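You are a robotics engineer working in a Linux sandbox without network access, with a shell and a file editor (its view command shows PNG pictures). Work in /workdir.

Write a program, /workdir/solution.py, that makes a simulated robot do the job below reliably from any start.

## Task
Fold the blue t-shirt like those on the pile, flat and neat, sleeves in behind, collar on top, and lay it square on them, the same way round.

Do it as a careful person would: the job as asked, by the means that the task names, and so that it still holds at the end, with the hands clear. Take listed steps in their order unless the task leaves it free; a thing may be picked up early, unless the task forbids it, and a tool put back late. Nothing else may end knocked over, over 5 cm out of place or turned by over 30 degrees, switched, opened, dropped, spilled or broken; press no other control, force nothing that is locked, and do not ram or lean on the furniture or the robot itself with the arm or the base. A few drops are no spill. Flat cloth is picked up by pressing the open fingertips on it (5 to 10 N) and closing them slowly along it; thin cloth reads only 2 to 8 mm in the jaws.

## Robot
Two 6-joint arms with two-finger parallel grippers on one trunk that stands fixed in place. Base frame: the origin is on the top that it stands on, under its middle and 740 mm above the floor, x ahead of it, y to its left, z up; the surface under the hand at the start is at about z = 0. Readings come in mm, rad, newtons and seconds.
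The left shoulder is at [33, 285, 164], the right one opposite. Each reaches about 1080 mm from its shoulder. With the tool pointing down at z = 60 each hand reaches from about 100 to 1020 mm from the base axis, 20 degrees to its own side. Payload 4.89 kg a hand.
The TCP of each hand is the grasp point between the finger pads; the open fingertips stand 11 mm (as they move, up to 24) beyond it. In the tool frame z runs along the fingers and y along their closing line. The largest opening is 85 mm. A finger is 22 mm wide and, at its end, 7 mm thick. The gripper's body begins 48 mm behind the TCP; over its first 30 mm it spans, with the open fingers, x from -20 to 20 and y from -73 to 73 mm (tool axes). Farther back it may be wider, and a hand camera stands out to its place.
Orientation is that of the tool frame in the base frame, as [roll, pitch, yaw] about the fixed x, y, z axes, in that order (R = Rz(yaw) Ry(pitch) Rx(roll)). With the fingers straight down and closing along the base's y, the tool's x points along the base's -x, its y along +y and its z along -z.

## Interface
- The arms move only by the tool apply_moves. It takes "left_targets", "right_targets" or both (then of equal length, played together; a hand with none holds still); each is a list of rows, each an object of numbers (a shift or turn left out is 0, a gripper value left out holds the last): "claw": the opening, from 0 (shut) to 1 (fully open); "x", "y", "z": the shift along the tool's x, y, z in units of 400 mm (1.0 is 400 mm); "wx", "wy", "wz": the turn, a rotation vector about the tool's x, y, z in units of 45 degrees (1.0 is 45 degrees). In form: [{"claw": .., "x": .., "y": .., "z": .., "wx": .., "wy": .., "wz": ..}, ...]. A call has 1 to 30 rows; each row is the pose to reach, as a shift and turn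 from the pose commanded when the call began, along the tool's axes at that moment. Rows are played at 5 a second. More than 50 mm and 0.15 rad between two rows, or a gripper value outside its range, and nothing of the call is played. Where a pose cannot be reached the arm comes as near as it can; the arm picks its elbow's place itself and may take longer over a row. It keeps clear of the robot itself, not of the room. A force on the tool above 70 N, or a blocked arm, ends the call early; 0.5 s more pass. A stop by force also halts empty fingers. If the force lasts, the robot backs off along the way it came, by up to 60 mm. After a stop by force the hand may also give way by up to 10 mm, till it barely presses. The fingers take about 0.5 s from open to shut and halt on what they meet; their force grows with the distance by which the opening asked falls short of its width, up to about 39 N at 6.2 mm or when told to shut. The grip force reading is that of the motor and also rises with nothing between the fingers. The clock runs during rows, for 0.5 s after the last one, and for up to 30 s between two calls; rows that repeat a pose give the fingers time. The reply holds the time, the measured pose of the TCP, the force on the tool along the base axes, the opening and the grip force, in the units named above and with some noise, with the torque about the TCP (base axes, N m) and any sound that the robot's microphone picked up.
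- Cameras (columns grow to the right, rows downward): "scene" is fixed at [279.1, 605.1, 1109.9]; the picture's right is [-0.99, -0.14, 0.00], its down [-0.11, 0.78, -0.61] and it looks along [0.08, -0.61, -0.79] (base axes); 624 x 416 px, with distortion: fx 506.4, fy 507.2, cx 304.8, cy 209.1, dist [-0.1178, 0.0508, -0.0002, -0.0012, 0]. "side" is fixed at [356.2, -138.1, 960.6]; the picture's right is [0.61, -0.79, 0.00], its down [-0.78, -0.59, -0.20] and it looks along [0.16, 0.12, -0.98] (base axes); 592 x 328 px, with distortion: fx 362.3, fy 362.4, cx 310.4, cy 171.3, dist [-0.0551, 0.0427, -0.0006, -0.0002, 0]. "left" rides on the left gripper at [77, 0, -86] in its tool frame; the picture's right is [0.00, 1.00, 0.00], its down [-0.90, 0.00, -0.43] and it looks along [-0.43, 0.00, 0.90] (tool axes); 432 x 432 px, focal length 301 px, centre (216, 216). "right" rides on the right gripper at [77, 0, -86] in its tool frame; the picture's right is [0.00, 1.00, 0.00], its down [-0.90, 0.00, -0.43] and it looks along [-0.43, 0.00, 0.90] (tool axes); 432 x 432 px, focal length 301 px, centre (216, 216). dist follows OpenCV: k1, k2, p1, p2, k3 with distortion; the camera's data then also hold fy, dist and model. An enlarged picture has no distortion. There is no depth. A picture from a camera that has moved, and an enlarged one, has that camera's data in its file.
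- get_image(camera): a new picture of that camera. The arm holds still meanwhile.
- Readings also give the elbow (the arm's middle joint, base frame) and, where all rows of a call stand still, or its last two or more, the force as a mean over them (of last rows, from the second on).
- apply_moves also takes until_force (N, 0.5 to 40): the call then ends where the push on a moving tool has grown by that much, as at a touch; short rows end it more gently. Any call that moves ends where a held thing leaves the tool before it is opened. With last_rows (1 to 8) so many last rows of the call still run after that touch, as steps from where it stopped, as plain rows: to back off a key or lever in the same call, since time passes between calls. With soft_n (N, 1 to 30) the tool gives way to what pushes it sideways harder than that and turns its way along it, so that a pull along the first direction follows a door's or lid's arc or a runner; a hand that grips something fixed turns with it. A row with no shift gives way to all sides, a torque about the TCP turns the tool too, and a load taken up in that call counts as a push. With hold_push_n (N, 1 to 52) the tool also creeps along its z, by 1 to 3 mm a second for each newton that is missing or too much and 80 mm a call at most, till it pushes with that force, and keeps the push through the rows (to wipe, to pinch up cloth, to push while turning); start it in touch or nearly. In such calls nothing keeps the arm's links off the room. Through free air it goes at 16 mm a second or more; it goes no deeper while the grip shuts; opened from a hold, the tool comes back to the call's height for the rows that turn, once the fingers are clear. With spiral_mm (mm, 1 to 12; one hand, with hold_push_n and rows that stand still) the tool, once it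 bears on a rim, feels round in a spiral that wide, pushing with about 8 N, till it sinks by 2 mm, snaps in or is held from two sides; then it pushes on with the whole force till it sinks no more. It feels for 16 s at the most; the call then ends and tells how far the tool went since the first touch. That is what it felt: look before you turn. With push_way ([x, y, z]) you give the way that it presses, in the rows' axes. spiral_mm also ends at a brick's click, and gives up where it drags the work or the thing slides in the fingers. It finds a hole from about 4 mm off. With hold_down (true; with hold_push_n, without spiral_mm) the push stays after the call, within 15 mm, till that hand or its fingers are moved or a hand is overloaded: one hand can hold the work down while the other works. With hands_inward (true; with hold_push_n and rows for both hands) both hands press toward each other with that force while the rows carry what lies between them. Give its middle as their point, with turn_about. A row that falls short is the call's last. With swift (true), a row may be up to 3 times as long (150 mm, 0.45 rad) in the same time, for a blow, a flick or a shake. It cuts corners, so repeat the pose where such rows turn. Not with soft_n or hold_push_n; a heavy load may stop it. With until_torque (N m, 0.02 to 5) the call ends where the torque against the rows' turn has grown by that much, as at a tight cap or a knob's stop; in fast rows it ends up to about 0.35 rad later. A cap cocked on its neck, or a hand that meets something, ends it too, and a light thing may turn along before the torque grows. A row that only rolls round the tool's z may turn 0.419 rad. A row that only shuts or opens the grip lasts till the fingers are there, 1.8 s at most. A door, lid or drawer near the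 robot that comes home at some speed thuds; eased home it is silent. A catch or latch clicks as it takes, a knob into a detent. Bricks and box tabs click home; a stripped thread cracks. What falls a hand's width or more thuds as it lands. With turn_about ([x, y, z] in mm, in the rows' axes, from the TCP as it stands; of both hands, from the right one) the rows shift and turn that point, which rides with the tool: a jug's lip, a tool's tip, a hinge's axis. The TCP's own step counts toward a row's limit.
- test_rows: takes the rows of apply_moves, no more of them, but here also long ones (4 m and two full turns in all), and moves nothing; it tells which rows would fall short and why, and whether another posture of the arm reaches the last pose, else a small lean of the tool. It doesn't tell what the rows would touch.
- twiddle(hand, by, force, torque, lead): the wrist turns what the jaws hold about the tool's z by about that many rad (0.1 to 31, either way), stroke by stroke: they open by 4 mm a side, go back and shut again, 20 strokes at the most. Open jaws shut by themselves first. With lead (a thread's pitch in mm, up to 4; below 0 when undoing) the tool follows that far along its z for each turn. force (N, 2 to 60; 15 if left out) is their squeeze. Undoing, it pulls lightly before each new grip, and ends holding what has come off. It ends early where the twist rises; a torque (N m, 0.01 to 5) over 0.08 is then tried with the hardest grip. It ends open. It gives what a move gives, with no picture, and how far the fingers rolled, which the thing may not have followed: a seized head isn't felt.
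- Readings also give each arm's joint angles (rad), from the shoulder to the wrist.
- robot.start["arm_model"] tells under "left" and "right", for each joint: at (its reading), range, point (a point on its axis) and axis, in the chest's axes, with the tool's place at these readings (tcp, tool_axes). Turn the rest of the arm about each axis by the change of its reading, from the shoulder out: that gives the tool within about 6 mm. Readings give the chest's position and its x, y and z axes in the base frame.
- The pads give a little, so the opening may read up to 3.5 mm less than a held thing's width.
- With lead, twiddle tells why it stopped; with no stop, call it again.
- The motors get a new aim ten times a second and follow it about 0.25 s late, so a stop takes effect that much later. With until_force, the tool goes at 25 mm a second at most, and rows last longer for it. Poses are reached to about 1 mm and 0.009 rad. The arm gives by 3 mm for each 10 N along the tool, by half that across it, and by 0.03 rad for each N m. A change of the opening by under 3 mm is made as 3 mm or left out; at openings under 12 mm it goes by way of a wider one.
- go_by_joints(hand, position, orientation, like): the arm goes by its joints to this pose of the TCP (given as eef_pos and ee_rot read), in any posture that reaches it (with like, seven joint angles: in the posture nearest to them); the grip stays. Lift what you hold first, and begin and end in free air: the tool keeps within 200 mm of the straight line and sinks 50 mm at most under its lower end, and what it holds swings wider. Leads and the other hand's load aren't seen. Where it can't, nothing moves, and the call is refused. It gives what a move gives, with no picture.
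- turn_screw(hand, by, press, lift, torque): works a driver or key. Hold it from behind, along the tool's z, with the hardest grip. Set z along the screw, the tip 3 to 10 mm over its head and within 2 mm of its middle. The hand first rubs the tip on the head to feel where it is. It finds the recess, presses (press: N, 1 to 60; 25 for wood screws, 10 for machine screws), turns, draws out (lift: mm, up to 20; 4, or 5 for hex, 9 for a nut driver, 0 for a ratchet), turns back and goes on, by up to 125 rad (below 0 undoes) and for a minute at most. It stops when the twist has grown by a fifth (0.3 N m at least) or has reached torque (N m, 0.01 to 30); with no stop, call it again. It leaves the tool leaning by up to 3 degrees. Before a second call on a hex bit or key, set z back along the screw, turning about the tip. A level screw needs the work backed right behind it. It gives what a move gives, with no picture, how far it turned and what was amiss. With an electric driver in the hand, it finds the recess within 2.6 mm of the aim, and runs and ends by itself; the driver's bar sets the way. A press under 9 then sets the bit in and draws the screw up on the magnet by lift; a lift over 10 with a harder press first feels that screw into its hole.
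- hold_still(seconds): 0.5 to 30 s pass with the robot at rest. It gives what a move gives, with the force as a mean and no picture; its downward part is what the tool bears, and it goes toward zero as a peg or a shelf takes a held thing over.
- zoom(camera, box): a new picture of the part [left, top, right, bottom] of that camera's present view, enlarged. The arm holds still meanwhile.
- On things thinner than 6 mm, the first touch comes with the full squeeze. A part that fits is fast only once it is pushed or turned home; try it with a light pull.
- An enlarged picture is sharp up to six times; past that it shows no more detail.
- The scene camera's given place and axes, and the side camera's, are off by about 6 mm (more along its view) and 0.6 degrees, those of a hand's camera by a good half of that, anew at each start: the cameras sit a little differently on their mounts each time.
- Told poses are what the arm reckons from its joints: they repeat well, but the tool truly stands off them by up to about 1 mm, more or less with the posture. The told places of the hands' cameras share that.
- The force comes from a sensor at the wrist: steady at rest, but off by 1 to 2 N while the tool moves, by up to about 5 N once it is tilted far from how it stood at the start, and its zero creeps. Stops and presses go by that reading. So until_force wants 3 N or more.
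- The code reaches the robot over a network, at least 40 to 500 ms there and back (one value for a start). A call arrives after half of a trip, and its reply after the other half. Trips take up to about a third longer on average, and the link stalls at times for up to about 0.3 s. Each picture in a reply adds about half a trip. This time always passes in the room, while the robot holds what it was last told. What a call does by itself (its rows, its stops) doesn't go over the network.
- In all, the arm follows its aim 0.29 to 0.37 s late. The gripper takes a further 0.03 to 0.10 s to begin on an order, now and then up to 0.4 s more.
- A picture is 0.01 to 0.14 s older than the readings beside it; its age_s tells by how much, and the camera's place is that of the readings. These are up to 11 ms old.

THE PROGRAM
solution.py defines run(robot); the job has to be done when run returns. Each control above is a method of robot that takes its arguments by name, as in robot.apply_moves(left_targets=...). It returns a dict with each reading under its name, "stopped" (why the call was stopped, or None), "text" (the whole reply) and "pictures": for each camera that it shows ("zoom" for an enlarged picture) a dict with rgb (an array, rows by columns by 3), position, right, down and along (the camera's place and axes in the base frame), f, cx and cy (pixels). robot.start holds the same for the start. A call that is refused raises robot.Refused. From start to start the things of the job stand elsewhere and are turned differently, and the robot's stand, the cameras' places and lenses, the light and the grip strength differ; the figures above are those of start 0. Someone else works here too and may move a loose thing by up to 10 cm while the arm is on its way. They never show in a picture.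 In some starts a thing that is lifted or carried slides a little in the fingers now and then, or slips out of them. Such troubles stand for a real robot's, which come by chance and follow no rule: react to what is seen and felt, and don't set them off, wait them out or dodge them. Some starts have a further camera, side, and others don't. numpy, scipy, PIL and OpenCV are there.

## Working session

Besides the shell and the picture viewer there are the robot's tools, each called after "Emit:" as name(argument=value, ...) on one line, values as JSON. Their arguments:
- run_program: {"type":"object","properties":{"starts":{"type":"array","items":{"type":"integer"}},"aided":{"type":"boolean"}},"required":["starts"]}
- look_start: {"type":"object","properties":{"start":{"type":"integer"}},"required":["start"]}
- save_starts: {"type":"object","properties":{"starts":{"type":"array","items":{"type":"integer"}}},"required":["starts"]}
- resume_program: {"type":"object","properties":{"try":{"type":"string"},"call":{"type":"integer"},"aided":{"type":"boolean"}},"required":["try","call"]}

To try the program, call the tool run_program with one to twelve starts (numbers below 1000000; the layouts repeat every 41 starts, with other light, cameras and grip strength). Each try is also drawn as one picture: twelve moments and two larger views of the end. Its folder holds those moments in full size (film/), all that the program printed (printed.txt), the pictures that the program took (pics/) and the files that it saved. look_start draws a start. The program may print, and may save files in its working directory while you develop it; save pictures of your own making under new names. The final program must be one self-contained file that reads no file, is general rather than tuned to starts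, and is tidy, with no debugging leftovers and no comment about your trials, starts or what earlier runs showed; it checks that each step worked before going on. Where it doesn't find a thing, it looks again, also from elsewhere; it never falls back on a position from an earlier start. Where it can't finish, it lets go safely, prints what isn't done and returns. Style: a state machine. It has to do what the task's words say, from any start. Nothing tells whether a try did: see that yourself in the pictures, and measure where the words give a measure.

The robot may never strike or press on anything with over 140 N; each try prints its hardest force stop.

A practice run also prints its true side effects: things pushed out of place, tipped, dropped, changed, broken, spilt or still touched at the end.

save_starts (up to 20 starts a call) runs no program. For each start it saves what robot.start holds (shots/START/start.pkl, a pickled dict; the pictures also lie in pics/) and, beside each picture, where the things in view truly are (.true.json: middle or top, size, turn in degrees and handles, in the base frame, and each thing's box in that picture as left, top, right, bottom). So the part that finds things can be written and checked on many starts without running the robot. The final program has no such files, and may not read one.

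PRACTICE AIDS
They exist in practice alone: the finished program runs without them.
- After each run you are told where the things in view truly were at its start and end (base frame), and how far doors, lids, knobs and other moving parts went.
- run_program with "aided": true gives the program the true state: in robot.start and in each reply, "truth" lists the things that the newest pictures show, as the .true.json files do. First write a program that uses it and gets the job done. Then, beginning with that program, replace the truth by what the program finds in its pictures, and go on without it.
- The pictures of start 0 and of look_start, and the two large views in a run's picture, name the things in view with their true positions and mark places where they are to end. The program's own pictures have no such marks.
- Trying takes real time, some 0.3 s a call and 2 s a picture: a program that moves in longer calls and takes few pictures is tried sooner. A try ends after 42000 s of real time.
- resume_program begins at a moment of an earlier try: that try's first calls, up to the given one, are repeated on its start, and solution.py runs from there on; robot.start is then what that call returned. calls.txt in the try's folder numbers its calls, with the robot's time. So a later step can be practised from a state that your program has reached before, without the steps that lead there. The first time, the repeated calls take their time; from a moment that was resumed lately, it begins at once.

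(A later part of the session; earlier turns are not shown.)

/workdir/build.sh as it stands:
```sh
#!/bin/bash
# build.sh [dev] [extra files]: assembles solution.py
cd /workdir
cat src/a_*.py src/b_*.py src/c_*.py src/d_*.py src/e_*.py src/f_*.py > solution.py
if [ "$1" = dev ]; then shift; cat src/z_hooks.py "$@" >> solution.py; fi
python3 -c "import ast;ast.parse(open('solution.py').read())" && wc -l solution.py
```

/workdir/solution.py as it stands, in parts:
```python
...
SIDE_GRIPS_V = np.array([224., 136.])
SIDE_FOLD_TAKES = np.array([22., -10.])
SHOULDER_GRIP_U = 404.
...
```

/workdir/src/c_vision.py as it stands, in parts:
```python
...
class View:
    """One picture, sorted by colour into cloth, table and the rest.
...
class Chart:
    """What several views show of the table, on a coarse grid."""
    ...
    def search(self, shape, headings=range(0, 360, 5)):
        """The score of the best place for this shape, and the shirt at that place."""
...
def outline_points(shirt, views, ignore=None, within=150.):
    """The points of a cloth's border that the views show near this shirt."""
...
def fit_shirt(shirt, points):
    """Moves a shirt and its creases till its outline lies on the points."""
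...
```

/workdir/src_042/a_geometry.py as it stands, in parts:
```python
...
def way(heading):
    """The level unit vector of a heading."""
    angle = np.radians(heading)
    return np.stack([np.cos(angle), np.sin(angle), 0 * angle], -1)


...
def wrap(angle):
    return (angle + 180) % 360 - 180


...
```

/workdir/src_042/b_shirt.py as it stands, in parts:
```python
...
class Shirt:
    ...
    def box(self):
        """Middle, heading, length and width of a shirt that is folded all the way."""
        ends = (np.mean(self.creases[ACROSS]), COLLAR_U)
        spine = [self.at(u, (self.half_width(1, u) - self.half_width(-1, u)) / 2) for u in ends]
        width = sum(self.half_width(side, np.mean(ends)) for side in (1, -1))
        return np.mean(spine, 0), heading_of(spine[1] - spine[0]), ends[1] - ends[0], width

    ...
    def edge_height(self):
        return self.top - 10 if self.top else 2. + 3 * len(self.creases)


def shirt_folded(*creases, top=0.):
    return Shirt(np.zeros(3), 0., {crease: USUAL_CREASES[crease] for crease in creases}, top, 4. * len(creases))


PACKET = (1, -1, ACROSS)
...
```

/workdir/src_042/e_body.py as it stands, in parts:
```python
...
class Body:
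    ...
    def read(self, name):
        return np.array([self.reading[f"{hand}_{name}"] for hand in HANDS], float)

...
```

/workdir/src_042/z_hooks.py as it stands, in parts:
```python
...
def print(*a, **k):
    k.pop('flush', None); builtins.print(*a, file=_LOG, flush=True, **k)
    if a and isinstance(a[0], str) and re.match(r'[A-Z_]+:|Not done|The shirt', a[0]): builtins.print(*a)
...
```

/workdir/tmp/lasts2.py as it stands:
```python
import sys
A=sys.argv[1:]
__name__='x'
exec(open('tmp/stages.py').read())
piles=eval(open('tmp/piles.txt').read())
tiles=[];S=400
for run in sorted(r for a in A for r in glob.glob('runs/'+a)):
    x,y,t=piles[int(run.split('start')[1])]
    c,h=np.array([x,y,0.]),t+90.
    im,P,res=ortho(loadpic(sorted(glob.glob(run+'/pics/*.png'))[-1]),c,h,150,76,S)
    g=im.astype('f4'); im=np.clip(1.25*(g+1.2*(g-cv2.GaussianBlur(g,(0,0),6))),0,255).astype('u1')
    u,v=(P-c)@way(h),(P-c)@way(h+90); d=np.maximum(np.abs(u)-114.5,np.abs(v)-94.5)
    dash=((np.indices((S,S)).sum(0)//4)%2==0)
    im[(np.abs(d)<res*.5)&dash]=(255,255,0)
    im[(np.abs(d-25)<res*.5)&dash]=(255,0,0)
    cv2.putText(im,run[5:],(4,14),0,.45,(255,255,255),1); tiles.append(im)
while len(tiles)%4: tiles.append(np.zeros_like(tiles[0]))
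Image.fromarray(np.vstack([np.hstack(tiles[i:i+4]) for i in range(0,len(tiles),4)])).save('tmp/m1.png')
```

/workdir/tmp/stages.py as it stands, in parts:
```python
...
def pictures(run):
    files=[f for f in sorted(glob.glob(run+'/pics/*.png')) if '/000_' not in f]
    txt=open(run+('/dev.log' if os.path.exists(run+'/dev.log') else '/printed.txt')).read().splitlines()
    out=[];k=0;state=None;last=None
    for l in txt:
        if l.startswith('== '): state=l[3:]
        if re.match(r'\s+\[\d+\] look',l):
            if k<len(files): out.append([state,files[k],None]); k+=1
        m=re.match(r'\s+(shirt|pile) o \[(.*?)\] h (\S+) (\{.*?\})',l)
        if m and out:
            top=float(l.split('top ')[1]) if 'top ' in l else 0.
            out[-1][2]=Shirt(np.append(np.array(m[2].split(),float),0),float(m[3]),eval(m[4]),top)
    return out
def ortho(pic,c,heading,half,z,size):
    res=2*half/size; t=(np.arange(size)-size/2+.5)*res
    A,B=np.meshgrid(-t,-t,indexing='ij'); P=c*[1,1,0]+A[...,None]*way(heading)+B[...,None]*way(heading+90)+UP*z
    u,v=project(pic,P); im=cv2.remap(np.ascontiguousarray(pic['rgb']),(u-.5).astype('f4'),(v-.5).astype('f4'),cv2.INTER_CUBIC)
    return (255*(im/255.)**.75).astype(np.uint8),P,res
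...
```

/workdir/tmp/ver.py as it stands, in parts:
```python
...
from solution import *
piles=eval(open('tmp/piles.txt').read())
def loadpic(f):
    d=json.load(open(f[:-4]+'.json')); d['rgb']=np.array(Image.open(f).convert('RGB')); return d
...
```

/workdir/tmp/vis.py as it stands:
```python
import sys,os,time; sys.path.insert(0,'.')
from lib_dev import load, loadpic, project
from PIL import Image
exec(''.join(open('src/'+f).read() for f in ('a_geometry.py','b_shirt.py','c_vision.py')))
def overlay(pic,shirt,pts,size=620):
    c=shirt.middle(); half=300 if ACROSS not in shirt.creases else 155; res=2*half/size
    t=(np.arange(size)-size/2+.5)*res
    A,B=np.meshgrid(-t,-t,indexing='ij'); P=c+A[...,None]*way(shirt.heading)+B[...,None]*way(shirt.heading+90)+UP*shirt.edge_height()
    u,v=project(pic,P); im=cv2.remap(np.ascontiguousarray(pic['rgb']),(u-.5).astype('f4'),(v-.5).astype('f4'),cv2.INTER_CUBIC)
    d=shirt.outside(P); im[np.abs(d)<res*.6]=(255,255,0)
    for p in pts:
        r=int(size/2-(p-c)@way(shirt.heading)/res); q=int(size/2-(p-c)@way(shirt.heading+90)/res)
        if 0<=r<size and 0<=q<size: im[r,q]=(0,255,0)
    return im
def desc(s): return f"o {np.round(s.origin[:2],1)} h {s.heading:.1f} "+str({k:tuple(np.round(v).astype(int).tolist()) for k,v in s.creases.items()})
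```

View /workdir/tmp/m1.png

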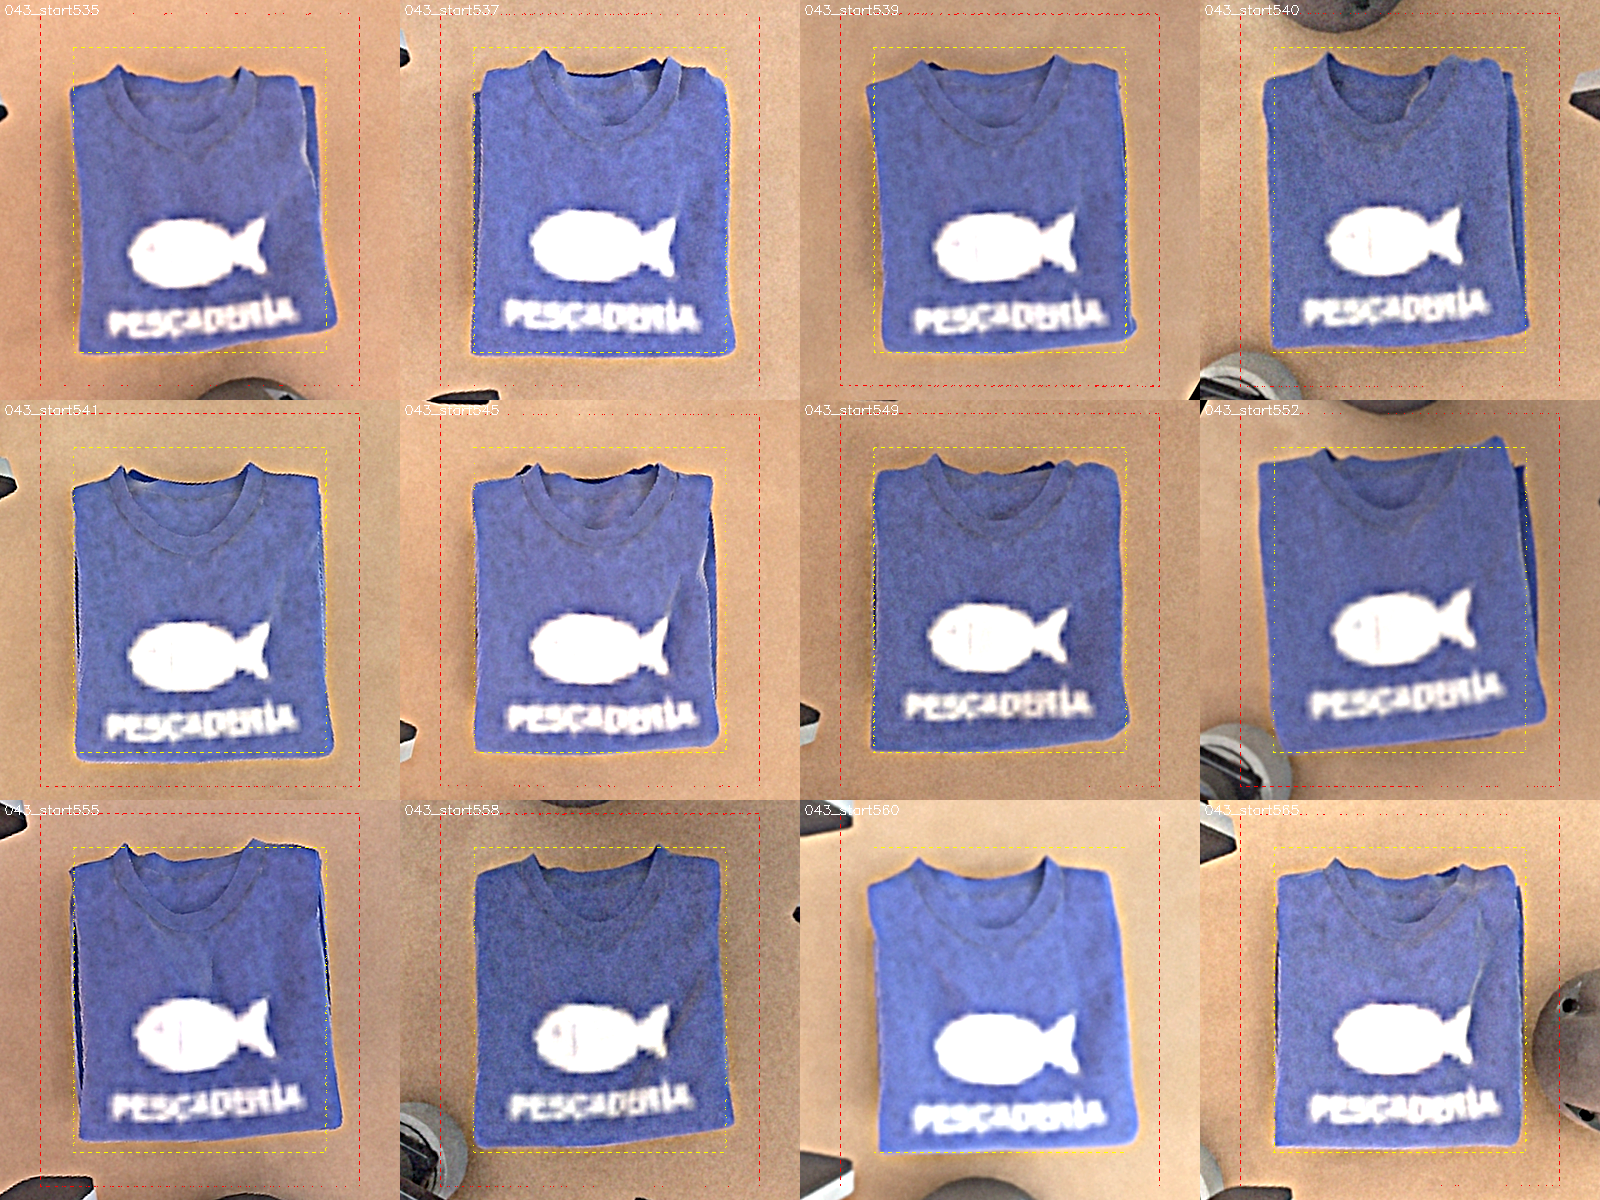

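```bash
cd /workdir && export OMP_NUM_THREADS=1 && cat > tmp/skew.py <<'EOF'
import sys
A=sys.argv[1:]
__name__='x'
exec(open('tmp/stages.py').read())
piles=eval(open('tmp/piles.txt').read())
def find(pic,stage,top=0.,ignore=None):
    view=View(pic); shape=shirt_folded(*stage,top=top)
    chart=Chart([view],shape.edge_height() if top else 0.,ignore=ignore)
    s=chart.search(shape,range(0,360,4))[1]
    e=outline_points(s,[view],ignore,within=25. if top else 150.)
    return fit_shirt(s,e),e,view
def slopes(e,c,h):
    u,v=(e-c)@way(h),(e-c)@way(h+90)
    b=(u<-80)&(np.abs(v)<70); l=(v>60)&(np.abs(u+15)<70); r=(v<-60)&(np.abs(u+15)<70)
    f=lambda x,y:np.degrees(np.polyfit(x,y,1)[0]) if len(x)>10 else np.nan
    return -f(v[b],u[b]),f(u[l],v[l]),f(u[r],v[r])
for a in A:
    R=[];tiles=[];S=400
    for run in sorted(glob.glob('runs/'+a)):
        x,y,t=piles[int(run.split('start')[1])]; c,h=np.array([x,y,0.]),t+90.
        F=sorted(glob.glob(run+'/pics/*.png'))
        pile,_,_=find(loadpic(F[-4]),PACKET,60.)
        pk,e,_=find(loadpic(F[-5]),PACKET,ignore=pile)
        m,ph,L,W=pk.box()
        v=View(loadpic(F[-1])); ee=outline_points(replace(pile,top=88.),[v])
        row=[wrap(pile.box()[1]-h),*slopes(e,m,ph),L,W,*slopes(ee,c,h)]
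        R.append(row); print(run[5:].ljust(13),'pile err %5.1f | packet fold %5.1f left %5.1f right %5.1f  %3.0fx%3.0f | end fold %5.1f left %5.1f right %5.1f'%tuple(row))
        im,P,res=ortho(loadpic(F[-5]),m,ph,150,12,S)
        g=im.astype('f4'); im=np.clip(1.25*(g+1.2*(g-cv2.GaussianBlur(g,(0,0),6))),0,255).astype('u1')
        u,v=(P-m)@way(ph),(P-m)@way(ph+90); d=np.maximum(np.abs(u)-L/2,np.abs(v)-W/2)
        im[(np.abs(d)<res*.5)&((np.indices((S,S)).sum(0)//4)%2==0)]=(255,255,0)
        cv2.putText(im,run[5:],(4,14),0,.45,(255,255,255),1); tiles.append(im)
    print('mean',np.nanmean(R,0).round(1),'sd',np.nanstd(R,0).round(1))
    while len(tiles)%4: tiles.append(np.zeros_like(tiles[0]))
    Image.fromarray(np.vstack([np.hstack(tiles[i:i+4]) for i in range(0,len(tiles),4)])).save('tmp/pk_%s.png'%a[:3])
EOF
python3 tmp/skew.py '041*' '042*' '043*'
```

```text
041_start411  pile err   1.1 | packet fold   0.2 left  -0.5 right   0.4  214x184 | end fold   1.2 left   0.1 right   1.2
041_start417  pile err   0.9 | packet fold   0.1 left  -0.1 right   0.2  217x189 | end fold   0.4 left  -2.7 right   0.2
041_start420  pile err   1.3 | packet fold   1.5 left  -0.4 right  -0.4  215x182 | end fold   0.3 left  -2.0 right  -0.7
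041_start421  pile err   1.0 | packet fold  -0.2 left  -0.7 right   1.2  220x186 | end fold  -1.3 left  -0.9 right  -1.4
041_start424  pile err   1.3 | packet fold  -0.6 left   0.1 right  -0.6  214x183 | end fold   1.2 left   2.1 right   1.8
041_start429  pile err   1.0 | packet fold  -1.1 left   1.5 right  -1.4  220x189 | end fold   1.4 left   2.1 right  -0.8
041_start433  pile err   1.4 | packet fold   2.3 left  -0.3 right   0.2  223x187 | end fold   0.7 left  -0.2 right  -1.2
041_start435  pile err   1.2 | packet fold   0.2 left  -1.0 right   0.5  221x187 | end fold   2.1 left  -1.3 right   4.1
041_start440  pile err   0.8 | packet fold   2.0 left  -0.8 right   0.1  222x187 | end fold   1.7 left  -0.7 right   0.0
041_start442  pile err   1.7 | packet fold   1.4 left   0.2 right  -1.2  221x182 | end fold  -1.2 left  -1.0 right  -1.8
041_start447  pile err   1.3 | packet fold   0.7 left  -0.4 right   0.1  217x180 | end fold   2.3 left   0.8 right   3.5
041_start449  pile err   1.1 | packet fold   0.6 left  -0.5 right  -0.7  225x190 | end fold   1.5 left   0.5 right   0.4
mean [ 1.200e+00  6.000e-01 -3.000e-01 -1.000e-01  2.193e+02  1.855e+02
  9.000e-01 -3.000e-01  4.000e-01] sd [0.2 1.  0.6 0.7 3.5 2.9 1.1 1.4 1.8]
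042_start451  pile err   1.8 | packet fold  -2.5 left  -0.1 right  -0.7  222x183 | end fold   0.6 left   1.5 right   1.2
042_start454  pile err   0.8 | packet fold   0.3 left  -0.3 right  -0.4  221x188 | end fold   0.0 left  -0.2 right  -1.0
042_start456  pile err   1.3 | packet fold  -0.4 left  -0.7 right   0.1  223x187 | end fold  -0.8 left  -0.8 right  -0.9
042_start460  pile err   1.3 | packet fold  -0.3 left  -0.2 right  -0.4  223x189 | end fold   0.2 left  -0.4 right   1.9
042_start464  pile err   0.8 | packet fold   0.9 left  -1.1 right   0.6  232x193 | end fold  -1.3 left  -2.1 right  -1.9
042_start466  pile err   1.2 | packet fold   0.5 left   0.4 right  -0.0  225x189 | end fold   1.8 left   2.2 right   1.6
042_start469  pile err   2.0 | packet fold  -1.7 left  -1.2 right   1.5  222x191 | end fold  -2.2 left  -2.6 right   0.8
042_start472  pile err   1.0 | packet fold   0.8 left  -0.6 right   1.0  223x193 | end fold   0.6 left  -1.2 right  -1.7
042_start478  pile err   1.5 | packet fold  -1.6 left  -0.0 right   0.9  218x195 | end fold  -1.2 left  -0.2 right  -0.9
042_start479  pile err   1.6 | packet fold   0.0 left   0.4 right  -0.1  222x190 | end fold   0.6 left   1.6 right   3.0
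042_start485  pile err   1.2 | packet fold   0.3 left  -0.9 right  -1.0  218x192 | end fold   2.2 left   2.8 right   0.5
042_start517  pile err   1.1 | packet fold   1.0 left  -0.6 right   0.1  231x193 | end fold  -0.4 left  -3.3 right  -4.0
mean [ 1.300e+00 -2.000e-01 -4.000e-01  1.000e-01  2.234e+02  1.902e+02
  0.000e+00 -2.000e-01 -1.000e-01] sd [0.4 1.1 0.5 0.7 4.1 3.2 1.2 1.8 1.9]
043_start535  pile err   1.8 | packet fold   1.3 left  -1.0 right   0.6  217x180 | end fold   6.3 left   3.1 right   5.4
043_start537  pile err   2.0 | packet fold  -0.7 left  -0.4 right   0.0  226x189 | end fold  -0.5 left   0.0 right  -0.4
043_start539  pile err   0.4 | packet fold   1.8 left   0.2 right  -1.1  220x192 | end fold   2.4 left   3.3 right   1.8
043_start540  pile err   0.9 | packet fold   1.6 left  -0.7 right   0.3  220x191 | end fold   2.1 left   1.4 right   1.7
043_start541  pile err   1.8 | packet fold   0.5 left  -0.6 right  -0.3  222x187 | end fold   1.5 left   1.0 right   1.5
043_start545  pile err   1.3 | packet fold   1.8 left  -1.1 right  -0.4  217x182 | end fold   2.2 left   0.4 right   0.6
043_start549  pile err   0.7 | packet fold   3.4 left  -1.0 right   1.5  220x184 | end fold   3.4 left  -0.3 right   1.8
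043_start552  pile err   0.9 | packet fold   0.8 left  -1.4 right  -0.2  222x199 | end fold   4.6 left   3.9 right   3.0
043_start555  pile err   1.9 | packet fold   0.1 left  -0.9 right   0.4  222x193 | end fold   2.6 left   2.5 right   4.4
043_start558  pile err   1.3 | packet fold   4.3 left  -1.2 right   1.3  218x187 | end fold   4.1 left  -0.0 right   4.2
043_start560  pile err   1.4 | packet fold  -0.7 left  -1.3 right   0.7  226x189 | end fold   2.3 left   2.1 right   4.9
043_start565  pile err   1.3 | packet fold   0.7 left   0.2 right  -0.8  227x191 | end fold   1.0 left  -0.7 right  -0.3
mean [ 1.300e+00  1.200e+00 -8.000e-01  2.000e-01  2.216e+02  1.886e+02
  2.700e+00  1.400e+00  2.400e+00] sd [0.5 1.4 0.5 0.8 3.3 4.9 1.7 1.5 1.9]
```

View /workdir/tmp/pk_043.png

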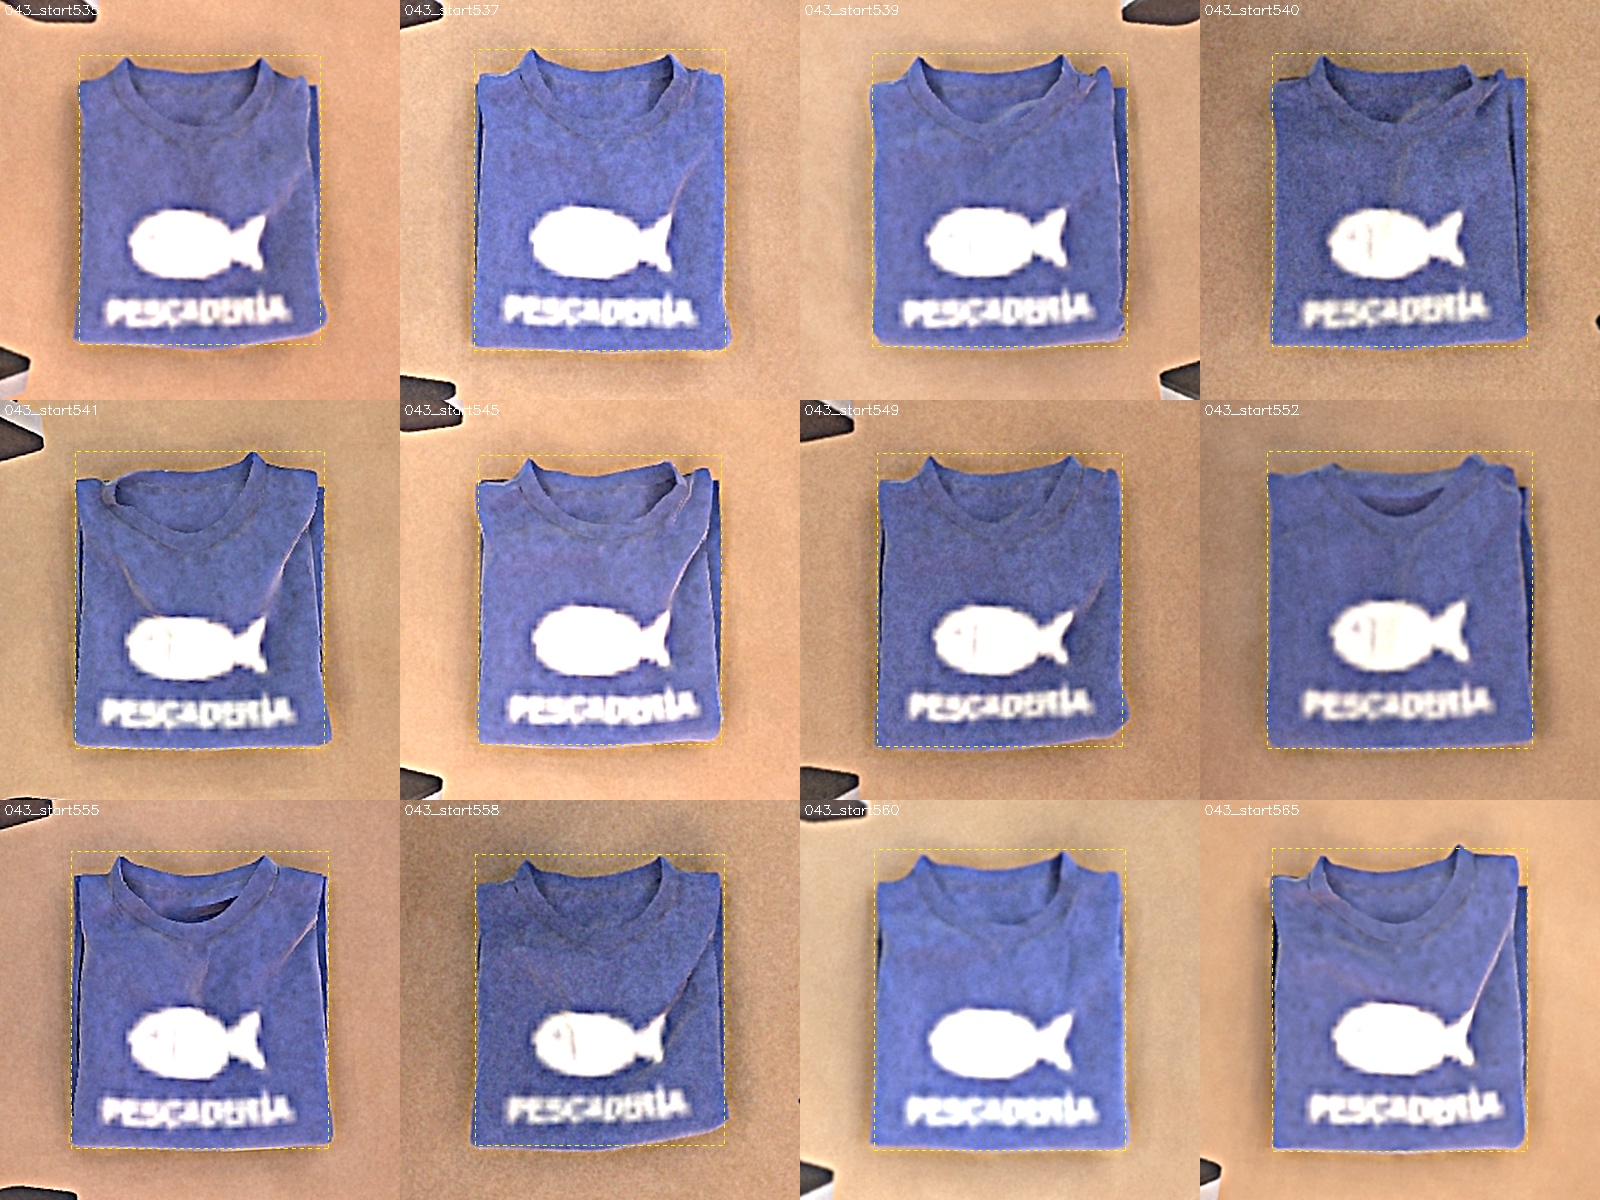

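```bash
cd /workdir && grep -l "SIDE_FOLD_TAKES = " src/*.py | xargs sed -i 's/SIDE_FOLD_TAKES = np.array(\[22., -10.\])/SIDE_FOLD_TAKES = np.array([22., -3.])/' && ./build.sh && diff runs/042_start517/solution.py solution.py; python3 -c "
for n in [578,581,585,593,599,600,603,605,606,607,609,610]: print(n,n%41,end=' | ')"
```

```text
1254 solution.py
238a239,243
> def without_specks(mask, least_pixels=300):
>     _, labels, stats, _ = cv2.connectedComponentsWithStats(mask.astype(np.uint8))
>     return mask & (stats[labels, cv2.CC_STAT_AREA] >= least_pixels)
> 
> 
258c263
<         self.border = grown(bluish, 1) & grown(~bluish, 1) & grown(self.cloth, 3) & grown(self.table, 3)
---
>         self.border = grown(bluish, 1) & grown(~bluish, 1) & grown(without_specks(self.cloth), 3) & grown(self.table, 3)
578 4 | 581 7 | 585 11 | 593 19 | 599 25 | 600 26 | 603 29 | 605 31 | 606 32 | 607 33 | 609 35 | 610 36 | 
```

Emit:
run_program(starts=[578,581,585,593,599,600,603,605,606,607,609,610])

```text
start 578: the program ran to its end; ended at 199 s after 100 calls; force stops 0; side effects: none; picture: runs/044_start578/film.png
truly, at the start (base frame, mm): blue t-shirt middle [369.0, 22.0, 2.0], its own corners (two of the hem, then the upper outer ends) [[512.0, -225.0, 2.0], [180.0, -192.0, 2.0], [129.0, 161.0, 3.0], [631.0, 112.0, 3.0]], the middle of its top edge [388.0, 224.0, 2.0], 100% lying open; folded blue t-shirt middle [388.0, -455.0, 52.0], turned -105.0 degrees; folded blue t-shirt middle [393.0, -456.0, 31.0], turned -104.0 degrees; folded blue t-shirt middle [386.0, -459.0, 10.0], turned -106.0 degrees
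truly, at the end (base frame, mm): blue t-shirt middle [372.0, -452.0, 75.0], its own corners (two of the hem, then the upper outer ends) [[478.0, -441.0, 74.0], [457.0, -516.0, 78.0], [369.0, -502.0, 71.0], [375.0, -501.0, 86.0]], the middle of its top edge [474.0, -483.0, 66.0], 28% lying open; folded blue t-shirt middle [388.0, -455.0, 52.0], turned -105.0 degrees; folded blue t-shirt middle [393.0, -456.0, 31.0], turned -104.0 degrees; folded blue t-shirt middle [386.0, -459.0, 10.0], turned -106.0 degrees
The shirt lies folded on the pile.

start 581: the program ran to its end; ended at 226 s after 98 calls; force stops 0; side effects: none; picture: runs/044_start581/film.png
truly, at the start (base frame, mm): blue t-shirt middle [322.0, 30.0, 2.0], its own corners (two of the hem, then the upper outer ends) [[376.0, -250.0, 2.0], [74.0, -111.0, 2.0], [141.0, 240.0, 3.0], [599.0, 28.0, 3.0]], the middle of its top edge [407.0, 214.0, 2.0], 100% lying open
truly, at the end (base frame, mm): blue t-shirt middle [-77.0, -201.0, 74.0], its own corners (two of the hem, then the upper outer ends) [[-8.0, -280.0, 77.0], [-88.0, -298.0, 76.0], [-29.0, -208.0, 68.0], [-112.0, -238.0, 77.0]], the middle of its top edge [-41.0, -307.0, 64.0], 29% lying open; folded blue t-shirt middle [-77.0, -218.0, 52.0], turned -161.0 degrees; folded blue t-shirt middle [-70.0, -218.0, 31.0], turned -160.0 degrees; folded blue t-shirt middle [-77.0, -214.0, 10.0], turned -162.0 degrees
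The shirt lies folded on the pile.

start 585: the program ran to its end; ended at 221 s after 97 calls; force stops 0; side effects: none; picture: runs/044_start585/film.png
truly, at the start (base frame, mm): blue t-shirt middle [310.0, 52.0, 2.0], its own corners (two of the hem, then the upper outer ends) [[595.0, 34.0, 2.0], [384.0, -223.0, 2.0], [62.0, -70.0, 3.0], [382.0, 320.0, 3.0]], the middle of its top edge [154.0, 181.0, 2.0], 100% lying open; folded blue t-shirt middle [562.0, -311.0, 52.0], turned -28.0 degrees; folded blue t-shirt middle [560.0, -303.0, 31.0], turned -27.0 degrees; folded blue t-shirt middle [562.0, -309.0, 10.0], turned -29.0 degrees
truly, at the end (base frame, mm): blue t-shirt middle [560.0, -317.0, 75.0], its own corners (two of the hem, then the upper outer ends) [[570.0, -211.0, 78.0], [625.0, -249.0, 75.0], [558.0, -272.0, 68.0], [612.0, -310.0, 80.0]], the middle of its top edge [601.0, -218.0, 66.0], 28% lying open; folded blue t-shirt middle [562.0, -311.0, 52.0], turned -28.0 degrees; folded blue t-shirt middle [560.0, -303.0, 31.0], turned -27.0 degrees; folded blue t-shirt middle [562.0, -309.0, 10.0], turned -29.0 degrees
The shirt lies folded on the pile.

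start 593: the program ran to its end; ended at 234 s after 98 calls; force stops 0; side effects: none; picture: runs/044_start593/film.png
truly, at the start (base frame, mm): blue t-shirt middle [349.0, -19.0, 2.0], its own corners (two of the hem, then the upper outer ends) [[292.0, -299.0, 2.0], [66.0, -54.0, 2.0], [262.0, 244.0, 3.0], [605.0, -126.0, 3.0]], the middle of its top edge [498.0, 119.0, 2.0], 100% lying open
truly, at the end (base frame, mm): blue t-shirt middle [-68.0, -204.0, 75.0], its own corners (two of the hem, then the upper outer ends) [[20.0, -272.0, 76.0], [-50.0, -303.0, 78.0], [-89.0, -240.0, 67.0], [-106.0, -233.0, 83.0]], the middle of its top edge [-9.0, -289.0, 69.0], 28% lying open; folded blue t-shirt middle [-64.0, -210.0, 52.0], turned -153.0 degrees; folded blue t-shirt middle [-60.0, -213.0, 31.0], turned -152.0 degrees; folded blue t-shirt middle [-67.0, -209.0, 10.0], turned -155.0 degrees
The shirt lies folded on the pile.

start 599: the program ran to its end; ended at 207 s after 100 calls; force stops 0; side effects: none; picture: runs/044_start599/film.png
truly, at the start (base frame, mm): blue t-shirt middle [301.0, 56.0, 2.0], its own corners (two of the hem, then the upper outer ends) [[335.0, -228.0, 2.0], [43.0, -67.0, 2.0], [135.0, 278.0, 3.0], [577.0, 35.0, 3.0]], the middle of its top edge [398.0, 233.0, 2.0], 100% lying open
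truly, at the end (base frame, mm): blue t-shirt middle [-98.0, -207.0, 75.0], its own corners (two of the hem, then the upper outer ends) [[-11.0, -271.0, 71.0], [-78.0, -305.0, 78.0], [-153.0, -230.0, 71.0], [-119.0, -235.0, 88.0]], the middle of its top edge [-48.0, -302.0, 67.0], 28% lying open; folded blue t-shirt middle [-91.0, -213.0, 52.0], turned -151.0 degrees; folded blue t-shirt middle [-88.0, -217.0, 31.0], turned -150.0 degrees; folded blue t-shirt middle [-95.0, -214.0, 10.0], turned -152.0 degrees
The shirt lies folded on the pile.

start 600: the program ran to its end; ended at 189 s after 101 calls; force stops 0; side effects: none; picture: runs/044_start600/film.png
truly, at the start (base frame, mm): blue t-shirt middle [432.0, 1.0, 2.0], its own corners (two of the hem, then the upper outer ends) [[578.0, -244.0, 2.0], [246.0, -216.0, 2.0], [190.0, 137.0, 3.0], [693.0, 94.0, 3.0]], the middle of its top edge [449.0, 203.0, 2.0], 100% lying open; folded blue t-shirt middle [397.0, -437.0, 52.0], turned -67.0 degrees; folded blue t-shirt middle [400.0, -435.0, 31.0], turned -66.0 degrees; folded blue t-shirt middle [397.0, -441.0, 10.0], turned -68.0 degrees
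truly, at the end (base frame, mm): blue t-shirt middle [383.0, -443.0, 75.0], its own corners (two of the hem, then the upper outer ends) [[462.0, -373.0, 74.0], [494.0, -442.0, 71.0], [410.0, -492.0, 71.0], [419.0, -475.0, 82.0]], the middle of its top edge [482.0, -397.0, 65.0], 28% lying open; folded blue t-shirt middle [397.0, -437.0, 52.0], turned -67.0 degrees; folded blue t-shirt middle [400.0, -435.0, 31.0], turned -66.0 degrees; folded blue t-shirt middle [397.0, -441.0, 10.0], turned -68.0 degrees
The shirt lies folded on the pile.

start 603: the program ran to its end; ended at 185 s after 100 calls; force stops 0; side effects: none; picture: runs/044_start603/film.png
truly, at the start (base frame, mm): blue t-shirt middle [381.0, 28.0, 2.0], its own corners (two of the hem, then the upper outer ends) [[550.0, -202.0, 2.0], [217.0, -205.0, 2.0], [127.0, 140.0, 3.0], [632.0, 146.0, 3.0]], the middle of its top edge [379.0, 231.0, 2.0], 100% lying open; folded blue t-shirt middle [382.0, -406.0, 52.0], turned -95.0 degrees; folded blue t-shirt middle [388.0, -405.0, 31.0], turned -94.0 degrees; folded blue t-shirt middle [381.0, -412.0, 10.0], turned -97.0 degrees
truly, at the end (base frame, mm): blue t-shirt middle [378.0, -405.0, 74.0], its own corners (two of the hem, then the upper outer ends) [[478.0, -372.0, 78.0], [463.0, -448.0, 77.0], [405.0, -386.0, 67.0], [395.0, -455.0, 80.0]], the middle of its top edge [488.0, -414.0, 64.0], 29% lying open; folded blue t-shirt middle [382.0, -406.0, 52.0], turned -95.0 degrees; folded blue t-shirt middle [388.0, -405.0, 31.0], turned -94.0 degrees; folded blue t-shirt middle [381.0, -412.0, 10.0], turned -97.0 degrees
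The shirt lies folded on the pile.

start 605: the program ran to its end; ended at 192 s after 100 calls; force stops 0; side effects: none; picture: runs/044_start605/film.png
truly, at the start (base frame, mm): blue t-shirt middle [350.0, 55.0, 2.0], its own corners (two of the hem, then the upper outer ends) [[529.0, -167.0, 2.0], [196.0, -185.0, 2.0], [91.0, 156.0, 3.0], [595.0, 184.0, 3.0]], the middle of its top edge [338.0, 258.0, 2.0], 100% lying open; folded blue t-shirt middle [345.0, -412.0, 52.0], turned -71.0 degrees; folded blue t-shirt middle [349.0, -407.0, 31.0], turned -70.0 degrees; folded blue t-shirt middle [346.0, -412.0, 10.0], turned -73.0 degrees
truly, at the end (base frame, mm): blue t-shirt middle [331.0, -415.0, 74.0], its own corners (two of the hem, then the upper outer ends) [[410.0, -348.0, 86.0], [427.0, -428.0, 81.0], [349.0, -363.0, 76.0], [367.0, -456.0, 81.0]], the middle of its top edge [426.0, -372.0, 71.0], 28% lying open; folded blue t-shirt middle [345.0, -412.0, 52.0], turned -71.0 degrees; folded blue t-shirt middle [349.0, -407.0, 31.0], turned -70.0 degrees
The shirt lies folded on the pile.

start 606: the program ran to its end; ended at 261 s after 105 calls; force stops 0; side effects: none; picture: runs/044_start606/film.png
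truly, at the start (base frame, mm): blue t-shirt middle [304.0, 161.0, 2.0], its own corners (two of the hem, then the upper outer ends) [[498.0, -48.0, 2.0], [168.0, -89.0, 2.0], [40.0, 244.0, 3.0], [541.0, 306.0, 3.0]], the middle of its top edge [279.0, 362.0, 2.0], 100% lying open
truly, at the end (base frame, mm): blue t-shirt middle [117.0, -223.0, 74.0], its own corners (two of the hem, then the upper outer ends) [[229.0, -199.0, 71.0], [214.0, -281.0, 74.0], [95.0, -288.0, 71.0], [123.0, -277.0, 82.0]], the middle of its top edge [218.0, -254.0, 79.0], 28% lying open; folded blue t-shirt middle [132.0, -224.0, 52.0], turned -99.0 degrees; folded blue t-shirt middle [138.0, -226.0, 31.0], turned -98.0 degrees; folded blue t-shirt middle [131.0, -232.0, 10.0], turned -101.0 degrees
The shirt lies folded on the pile.

start 607: the program ran to its end; ended at 205 s after 99 calls; force stops 0; side effects: none; picture: runs/044_start607/film.png
truly, at the start (base frame, mm): blue t-shirt middle [353.0, 54.0, 2.0], its own corners (two of the hem, then the upper outer ends) [[546.0, -156.0, 2.0], [215.0, -195.0, 2.0], [89.0, 139.0, 3.0], [591.0, 198.0, 3.0]], the middle of its top edge [330.0, 255.0, 2.0], 100% lying open; folded blue t-shirt middle [345.0, -397.0, 52.0], turned -123.0 degrees; folded blue t-shirt middle [350.0, -392.0, 31.0], turned -122.0 degrees; folded blue t-shirt middle [342.0, -395.0, 10.0], turned -124.0 degrees
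truly, at the end (base frame, mm): blue t-shirt middle [338.0, -391.0, 74.0], its own corners (two of the hem, then the upper outer ends) [[440.0, -418.0, 71.0], [397.0, -474.0, 72.0], [328.0, -444.0, 71.0], [324.0, -438.0, 82.0]], the middle of its top edge [427.0, -451.0, 64.0], 28% lying open; folded blue t-shirt middle [345.0, -397.0, 52.0], turned -123.0 degrees; folded blue t-shirt middle [350.0, -392.0, 31.0], turned -122.0 degrees; folded blue t-shirt middle [342.0, -395.0, 10.0], turned -124.0 degrees
The shirt lies folded on the pile.

start 609: the program ran to its end; ended at 201 s after 100 calls; force stops 0; side effects: none; picture: runs/044_start609/film.png
truly, at the start (base frame, mm): blue t-shirt middle [375.0, 25.0, 2.0], its own corners (two of the hem, then the upper outer ends) [[520.0, -220.0, 2.0], [188.0, -191.0, 2.0], [133.0, 162.0, 3.0], [636.0, 117.0, 3.0]], the middle of its top edge [392.0, 227.0, 2.0], 100% lying open; folded blue t-shirt middle [319.0, -408.0, 52.0], turned -82.0 degrees; folded blue t-shirt middle [326.0, -397.0, 31.0], turned -81.0 degrees; folded blue t-shirt middle [322.0, -405.0, 10.0], turned -83.0 degrees
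truly, at the end (base frame, mm): blue t-shirt middle [306.0, -411.0, 75.0], its own corners (two of the hem, then the upper outer ends) [[405.0, -362.0, 76.0], [409.0, -427.0, 74.0], [333.0, -464.0, 72.0], [320.0, -454.0, 85.0]], the middle of its top edge [406.0, -402.0, 70.0], 27% lying open; folded blue t-shirt middle [319.0, -408.0, 52.0], turned -82.0 degrees; folded blue t-shirt middle [326.0, -397.0, 31.0], turned -81.0 degrees; folded blue t-shirt middle [322.0, -405.0, 10.0], turned -83.0 degrees
The shirt lies folded on the pile.

start 610: the program ran to its end; ended at 228 s after 100 calls; force stops 0; side effects: none; picture: runs/044_start610/film.png
truly, at the start (base frame, mm): blue t-shirt middle [412.0, 40.0, 2.0], its own corners (two of the hem, then the upper outer ends) [[567.0, -199.0, 2.0], [235.0, -183.0, 2.0], [166.0, 167.0, 3.0], [670.0, 142.0, 3.0]], the middle of its top edge [422.0, 243.0, 2.0], 100% lying open; folded blue t-shirt middle [355.0, -414.0, 52.0], turned -115.0 degrees; folded blue t-shirt middle [360.0, -409.0, 31.0], turned -114.0 degrees; folded blue t-shirt middle [352.0, -411.0, 10.0], turned -117.0 degrees
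truly, at the end (base frame, mm): blue t-shirt middle [348.0, -413.0, 75.0], its own corners (two of the hem, then the upper outer ends) [[453.0, -412.0, 78.0], [416.0, -488.0, 72.0], [388.0, -379.0, 80.0], [348.0, -460.0, 81.0]], the middle of its top edge [457.0, -449.0, 67.0], 29% lying open; folded blue t-shirt middle [355.0, -414.0, 52.0], turned -115.0 degrees; folded blue t-shirt middle [360.0, -409.0, 31.0], turned -114.0 degrees; folded blue t-shirt middle [352.0, -411.0, 10.0], turned -117.0 degrees
The shirt lies folded on the pile.
```

```bash
cd /workdir && export OMP_NUM_THREADS=1 && python3 - <<'EOF'
p=eval(open('tmp/piles.txt').read())
p.update({578:(388,-455,-105),581:(-77,-218,-161),585:(562,-311,-28),593:(-64,-210,-153),599:(-91,-213,-151),600:(397,-437,-67),603:(382,-406,-95),605:(345,-412,-71),606:(132,-224,-99),607:(345,-397,-123),609:(319,-408,-82),610:(355,-414,-115)})
open('tmp/piles.txt','w').write(repr(p))
EOF
python3 tmp/skew.py '044*'; python3 tmp/lasts2.py '044*'; python3 tmp/ver.py '044*'; cmp solution.py runs/044_start610/solution.py && echo same; cat runs/044*/printed.txt | sort | uniq -c
```

```text
044_start578  pile err   1.8 | packet fold   0.4 left  -0.2 right  -0.4  220x187 | end fold   1.6 left   0.9 right  -0.1
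044_start581  pile err   1.0 | packet fold   2.2 left  -0.5 right   0.1  235x197 | end fold   1.0 left  -3.2 right  -1.1
044_start585  pile err   1.0 | packet fold  -0.4 left  -1.4 right  -0.0  220x188 | end fold   1.4 left   2.7 right   2.2
044_start593  pile err   0.1 | packet fold   2.5 left   0.4 right  -0.7  219x191 | end fold   3.5 left   2.2 right   1.4
044_start599  pile err   1.0 | packet fold  -0.6 left   0.0 right   0.6  220x195 | end fold   1.1 left   1.0 right   0.9
044_start600  pile err   1.2 | packet fold  -0.2 left  -1.0 right  -0.0  227x195 | end fold   0.2 left  -0.3 right  -1.2
044_start603  pile err   1.6 | packet fold   1.6 left  -0.6 right  -0.0  224x187 | end fold   1.9 left  -0.1 right   1.4
044_start605  pile err   0.6 | packet fold   0.4 left  -0.8 right  -0.9  228x192 | end fold   0.7 left  -1.2 right  -1.5
044_start606  pile err   1.3 | packet fold  -0.1 left   0.5 right   0.0  214x186 | end fold  -0.2 left  -0.6 right  -2.5
044_start607  pile err   1.7 | packet fold   1.5 left  -0.3 right  -0.3  224x191 | end fold   2.0 left  -0.6 right  -0.1
044_start609  pile err   1.5 | packet fold   1.7 left   0.4 right  -0.1  221x191 | end fold   0.4 left  -0.5 right  -2.2
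044_start610  pile err   0.9 | packet fold   1.0 left  -0.8 right  -0.2  230x190 | end fold   3.2 left   2.4 right   2.1
mean [ 1.100e+00  8.000e-01 -4.000e-01 -2.000e-01  2.234e+02  1.909e+02
  1.400e+00  2.000e-01 -1.000e-01] sd [0.5 1.  0.6 0.4 5.5 3.4 1.1 1.6 1.6]
044_start578 1324 neat 5.5 square 6.1 far 0 [3, 50]
044_start581 1333 neat 6.5 square 16.6 far 0 [12, 47]
044_start585 1196 neat 5.6 square 2.7 far 0 [6, 43]
044_start593 1167 neat 4.6 square 3.9 far 0 [10, 39]
044_start599 1246 neat 7.7 square 7.6 far 0 [8, 54]
044_start600 1306 neat 3.6 square 6.2 far 0 [4, 51]
044_start603 1338 neat 6.3 square 4.6 far 0 [16, 35]
044_start605 1308 neat 5.5 square 6.9 far 0 [11, 52]
044_start606 1324 neat 5.8 square 5.0 far 0 [8, 56]
044_start607 1168 neat 6.1 square 5.3 far 0 [6, 48]
044_start609 1356 neat 5.0 square 5.1 far 0 [6, 53]
044_start610 1317 neat 5.4 square 11.9 far 0 [5, 45]
same
     12 The shirt lies folded on the pile.
```

View /workdir/tmp/m1.png

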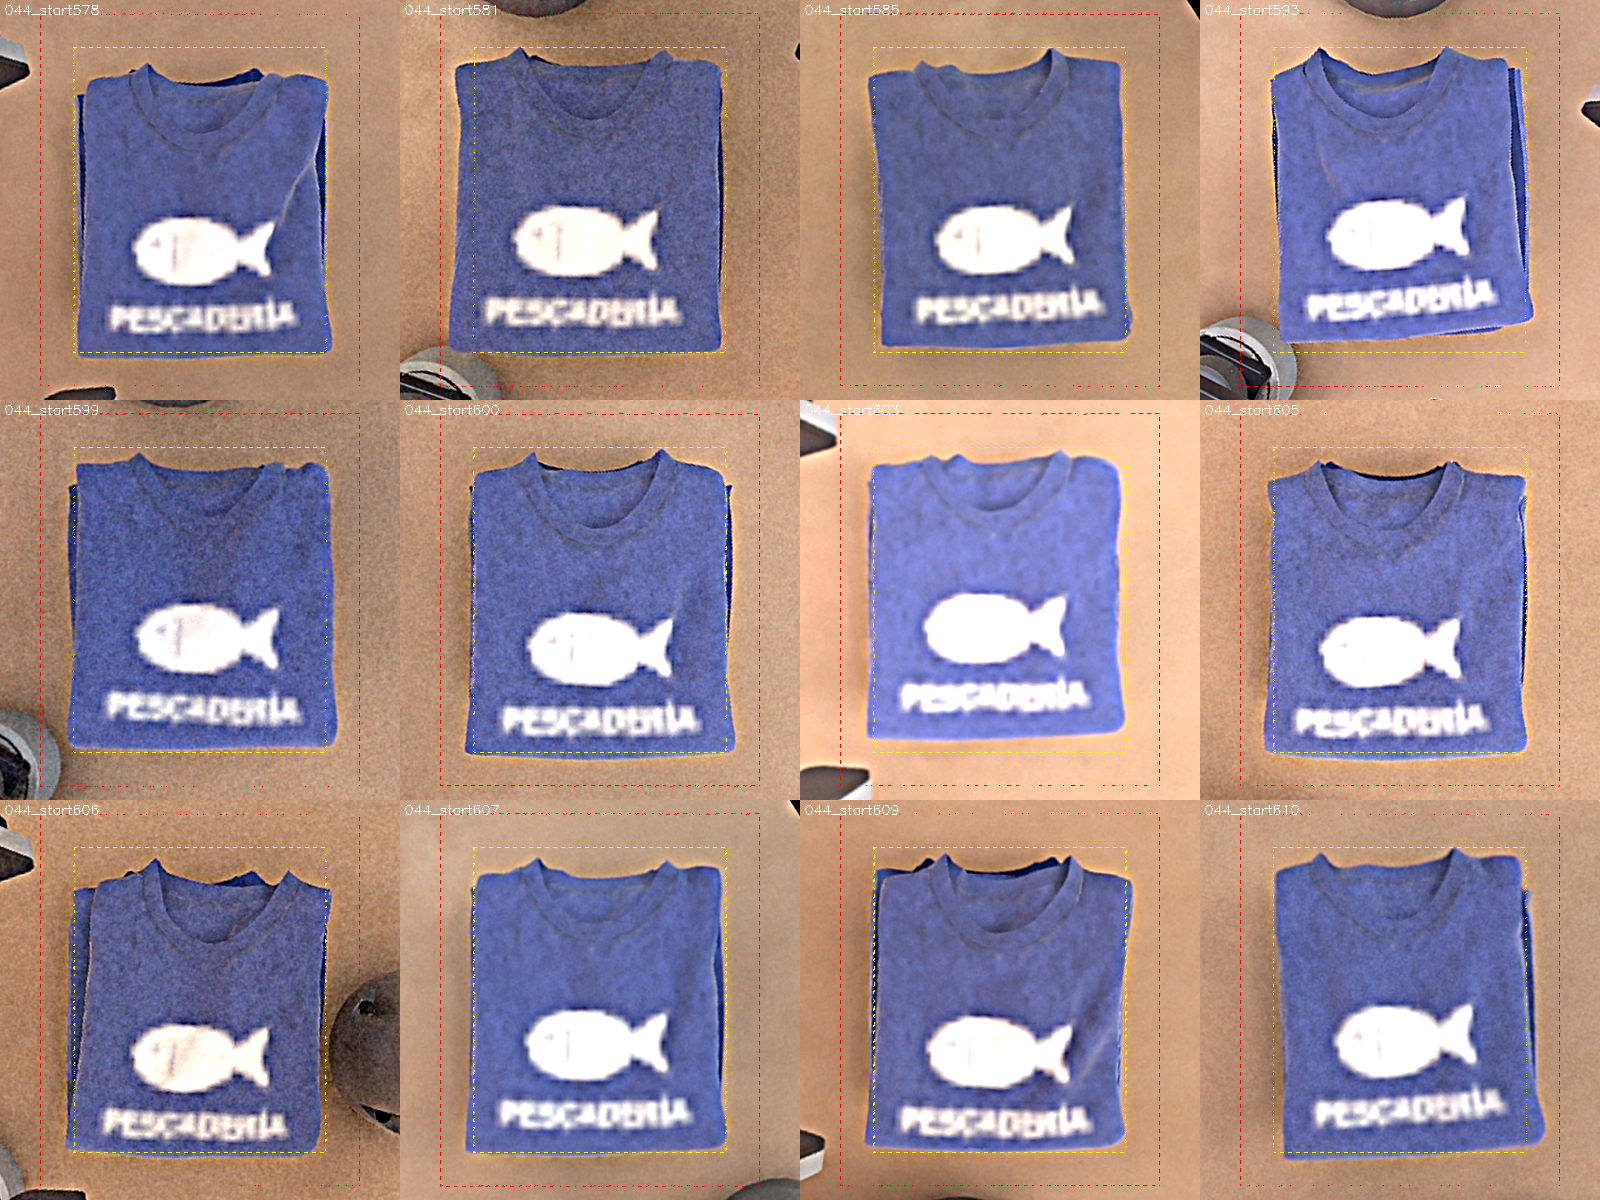

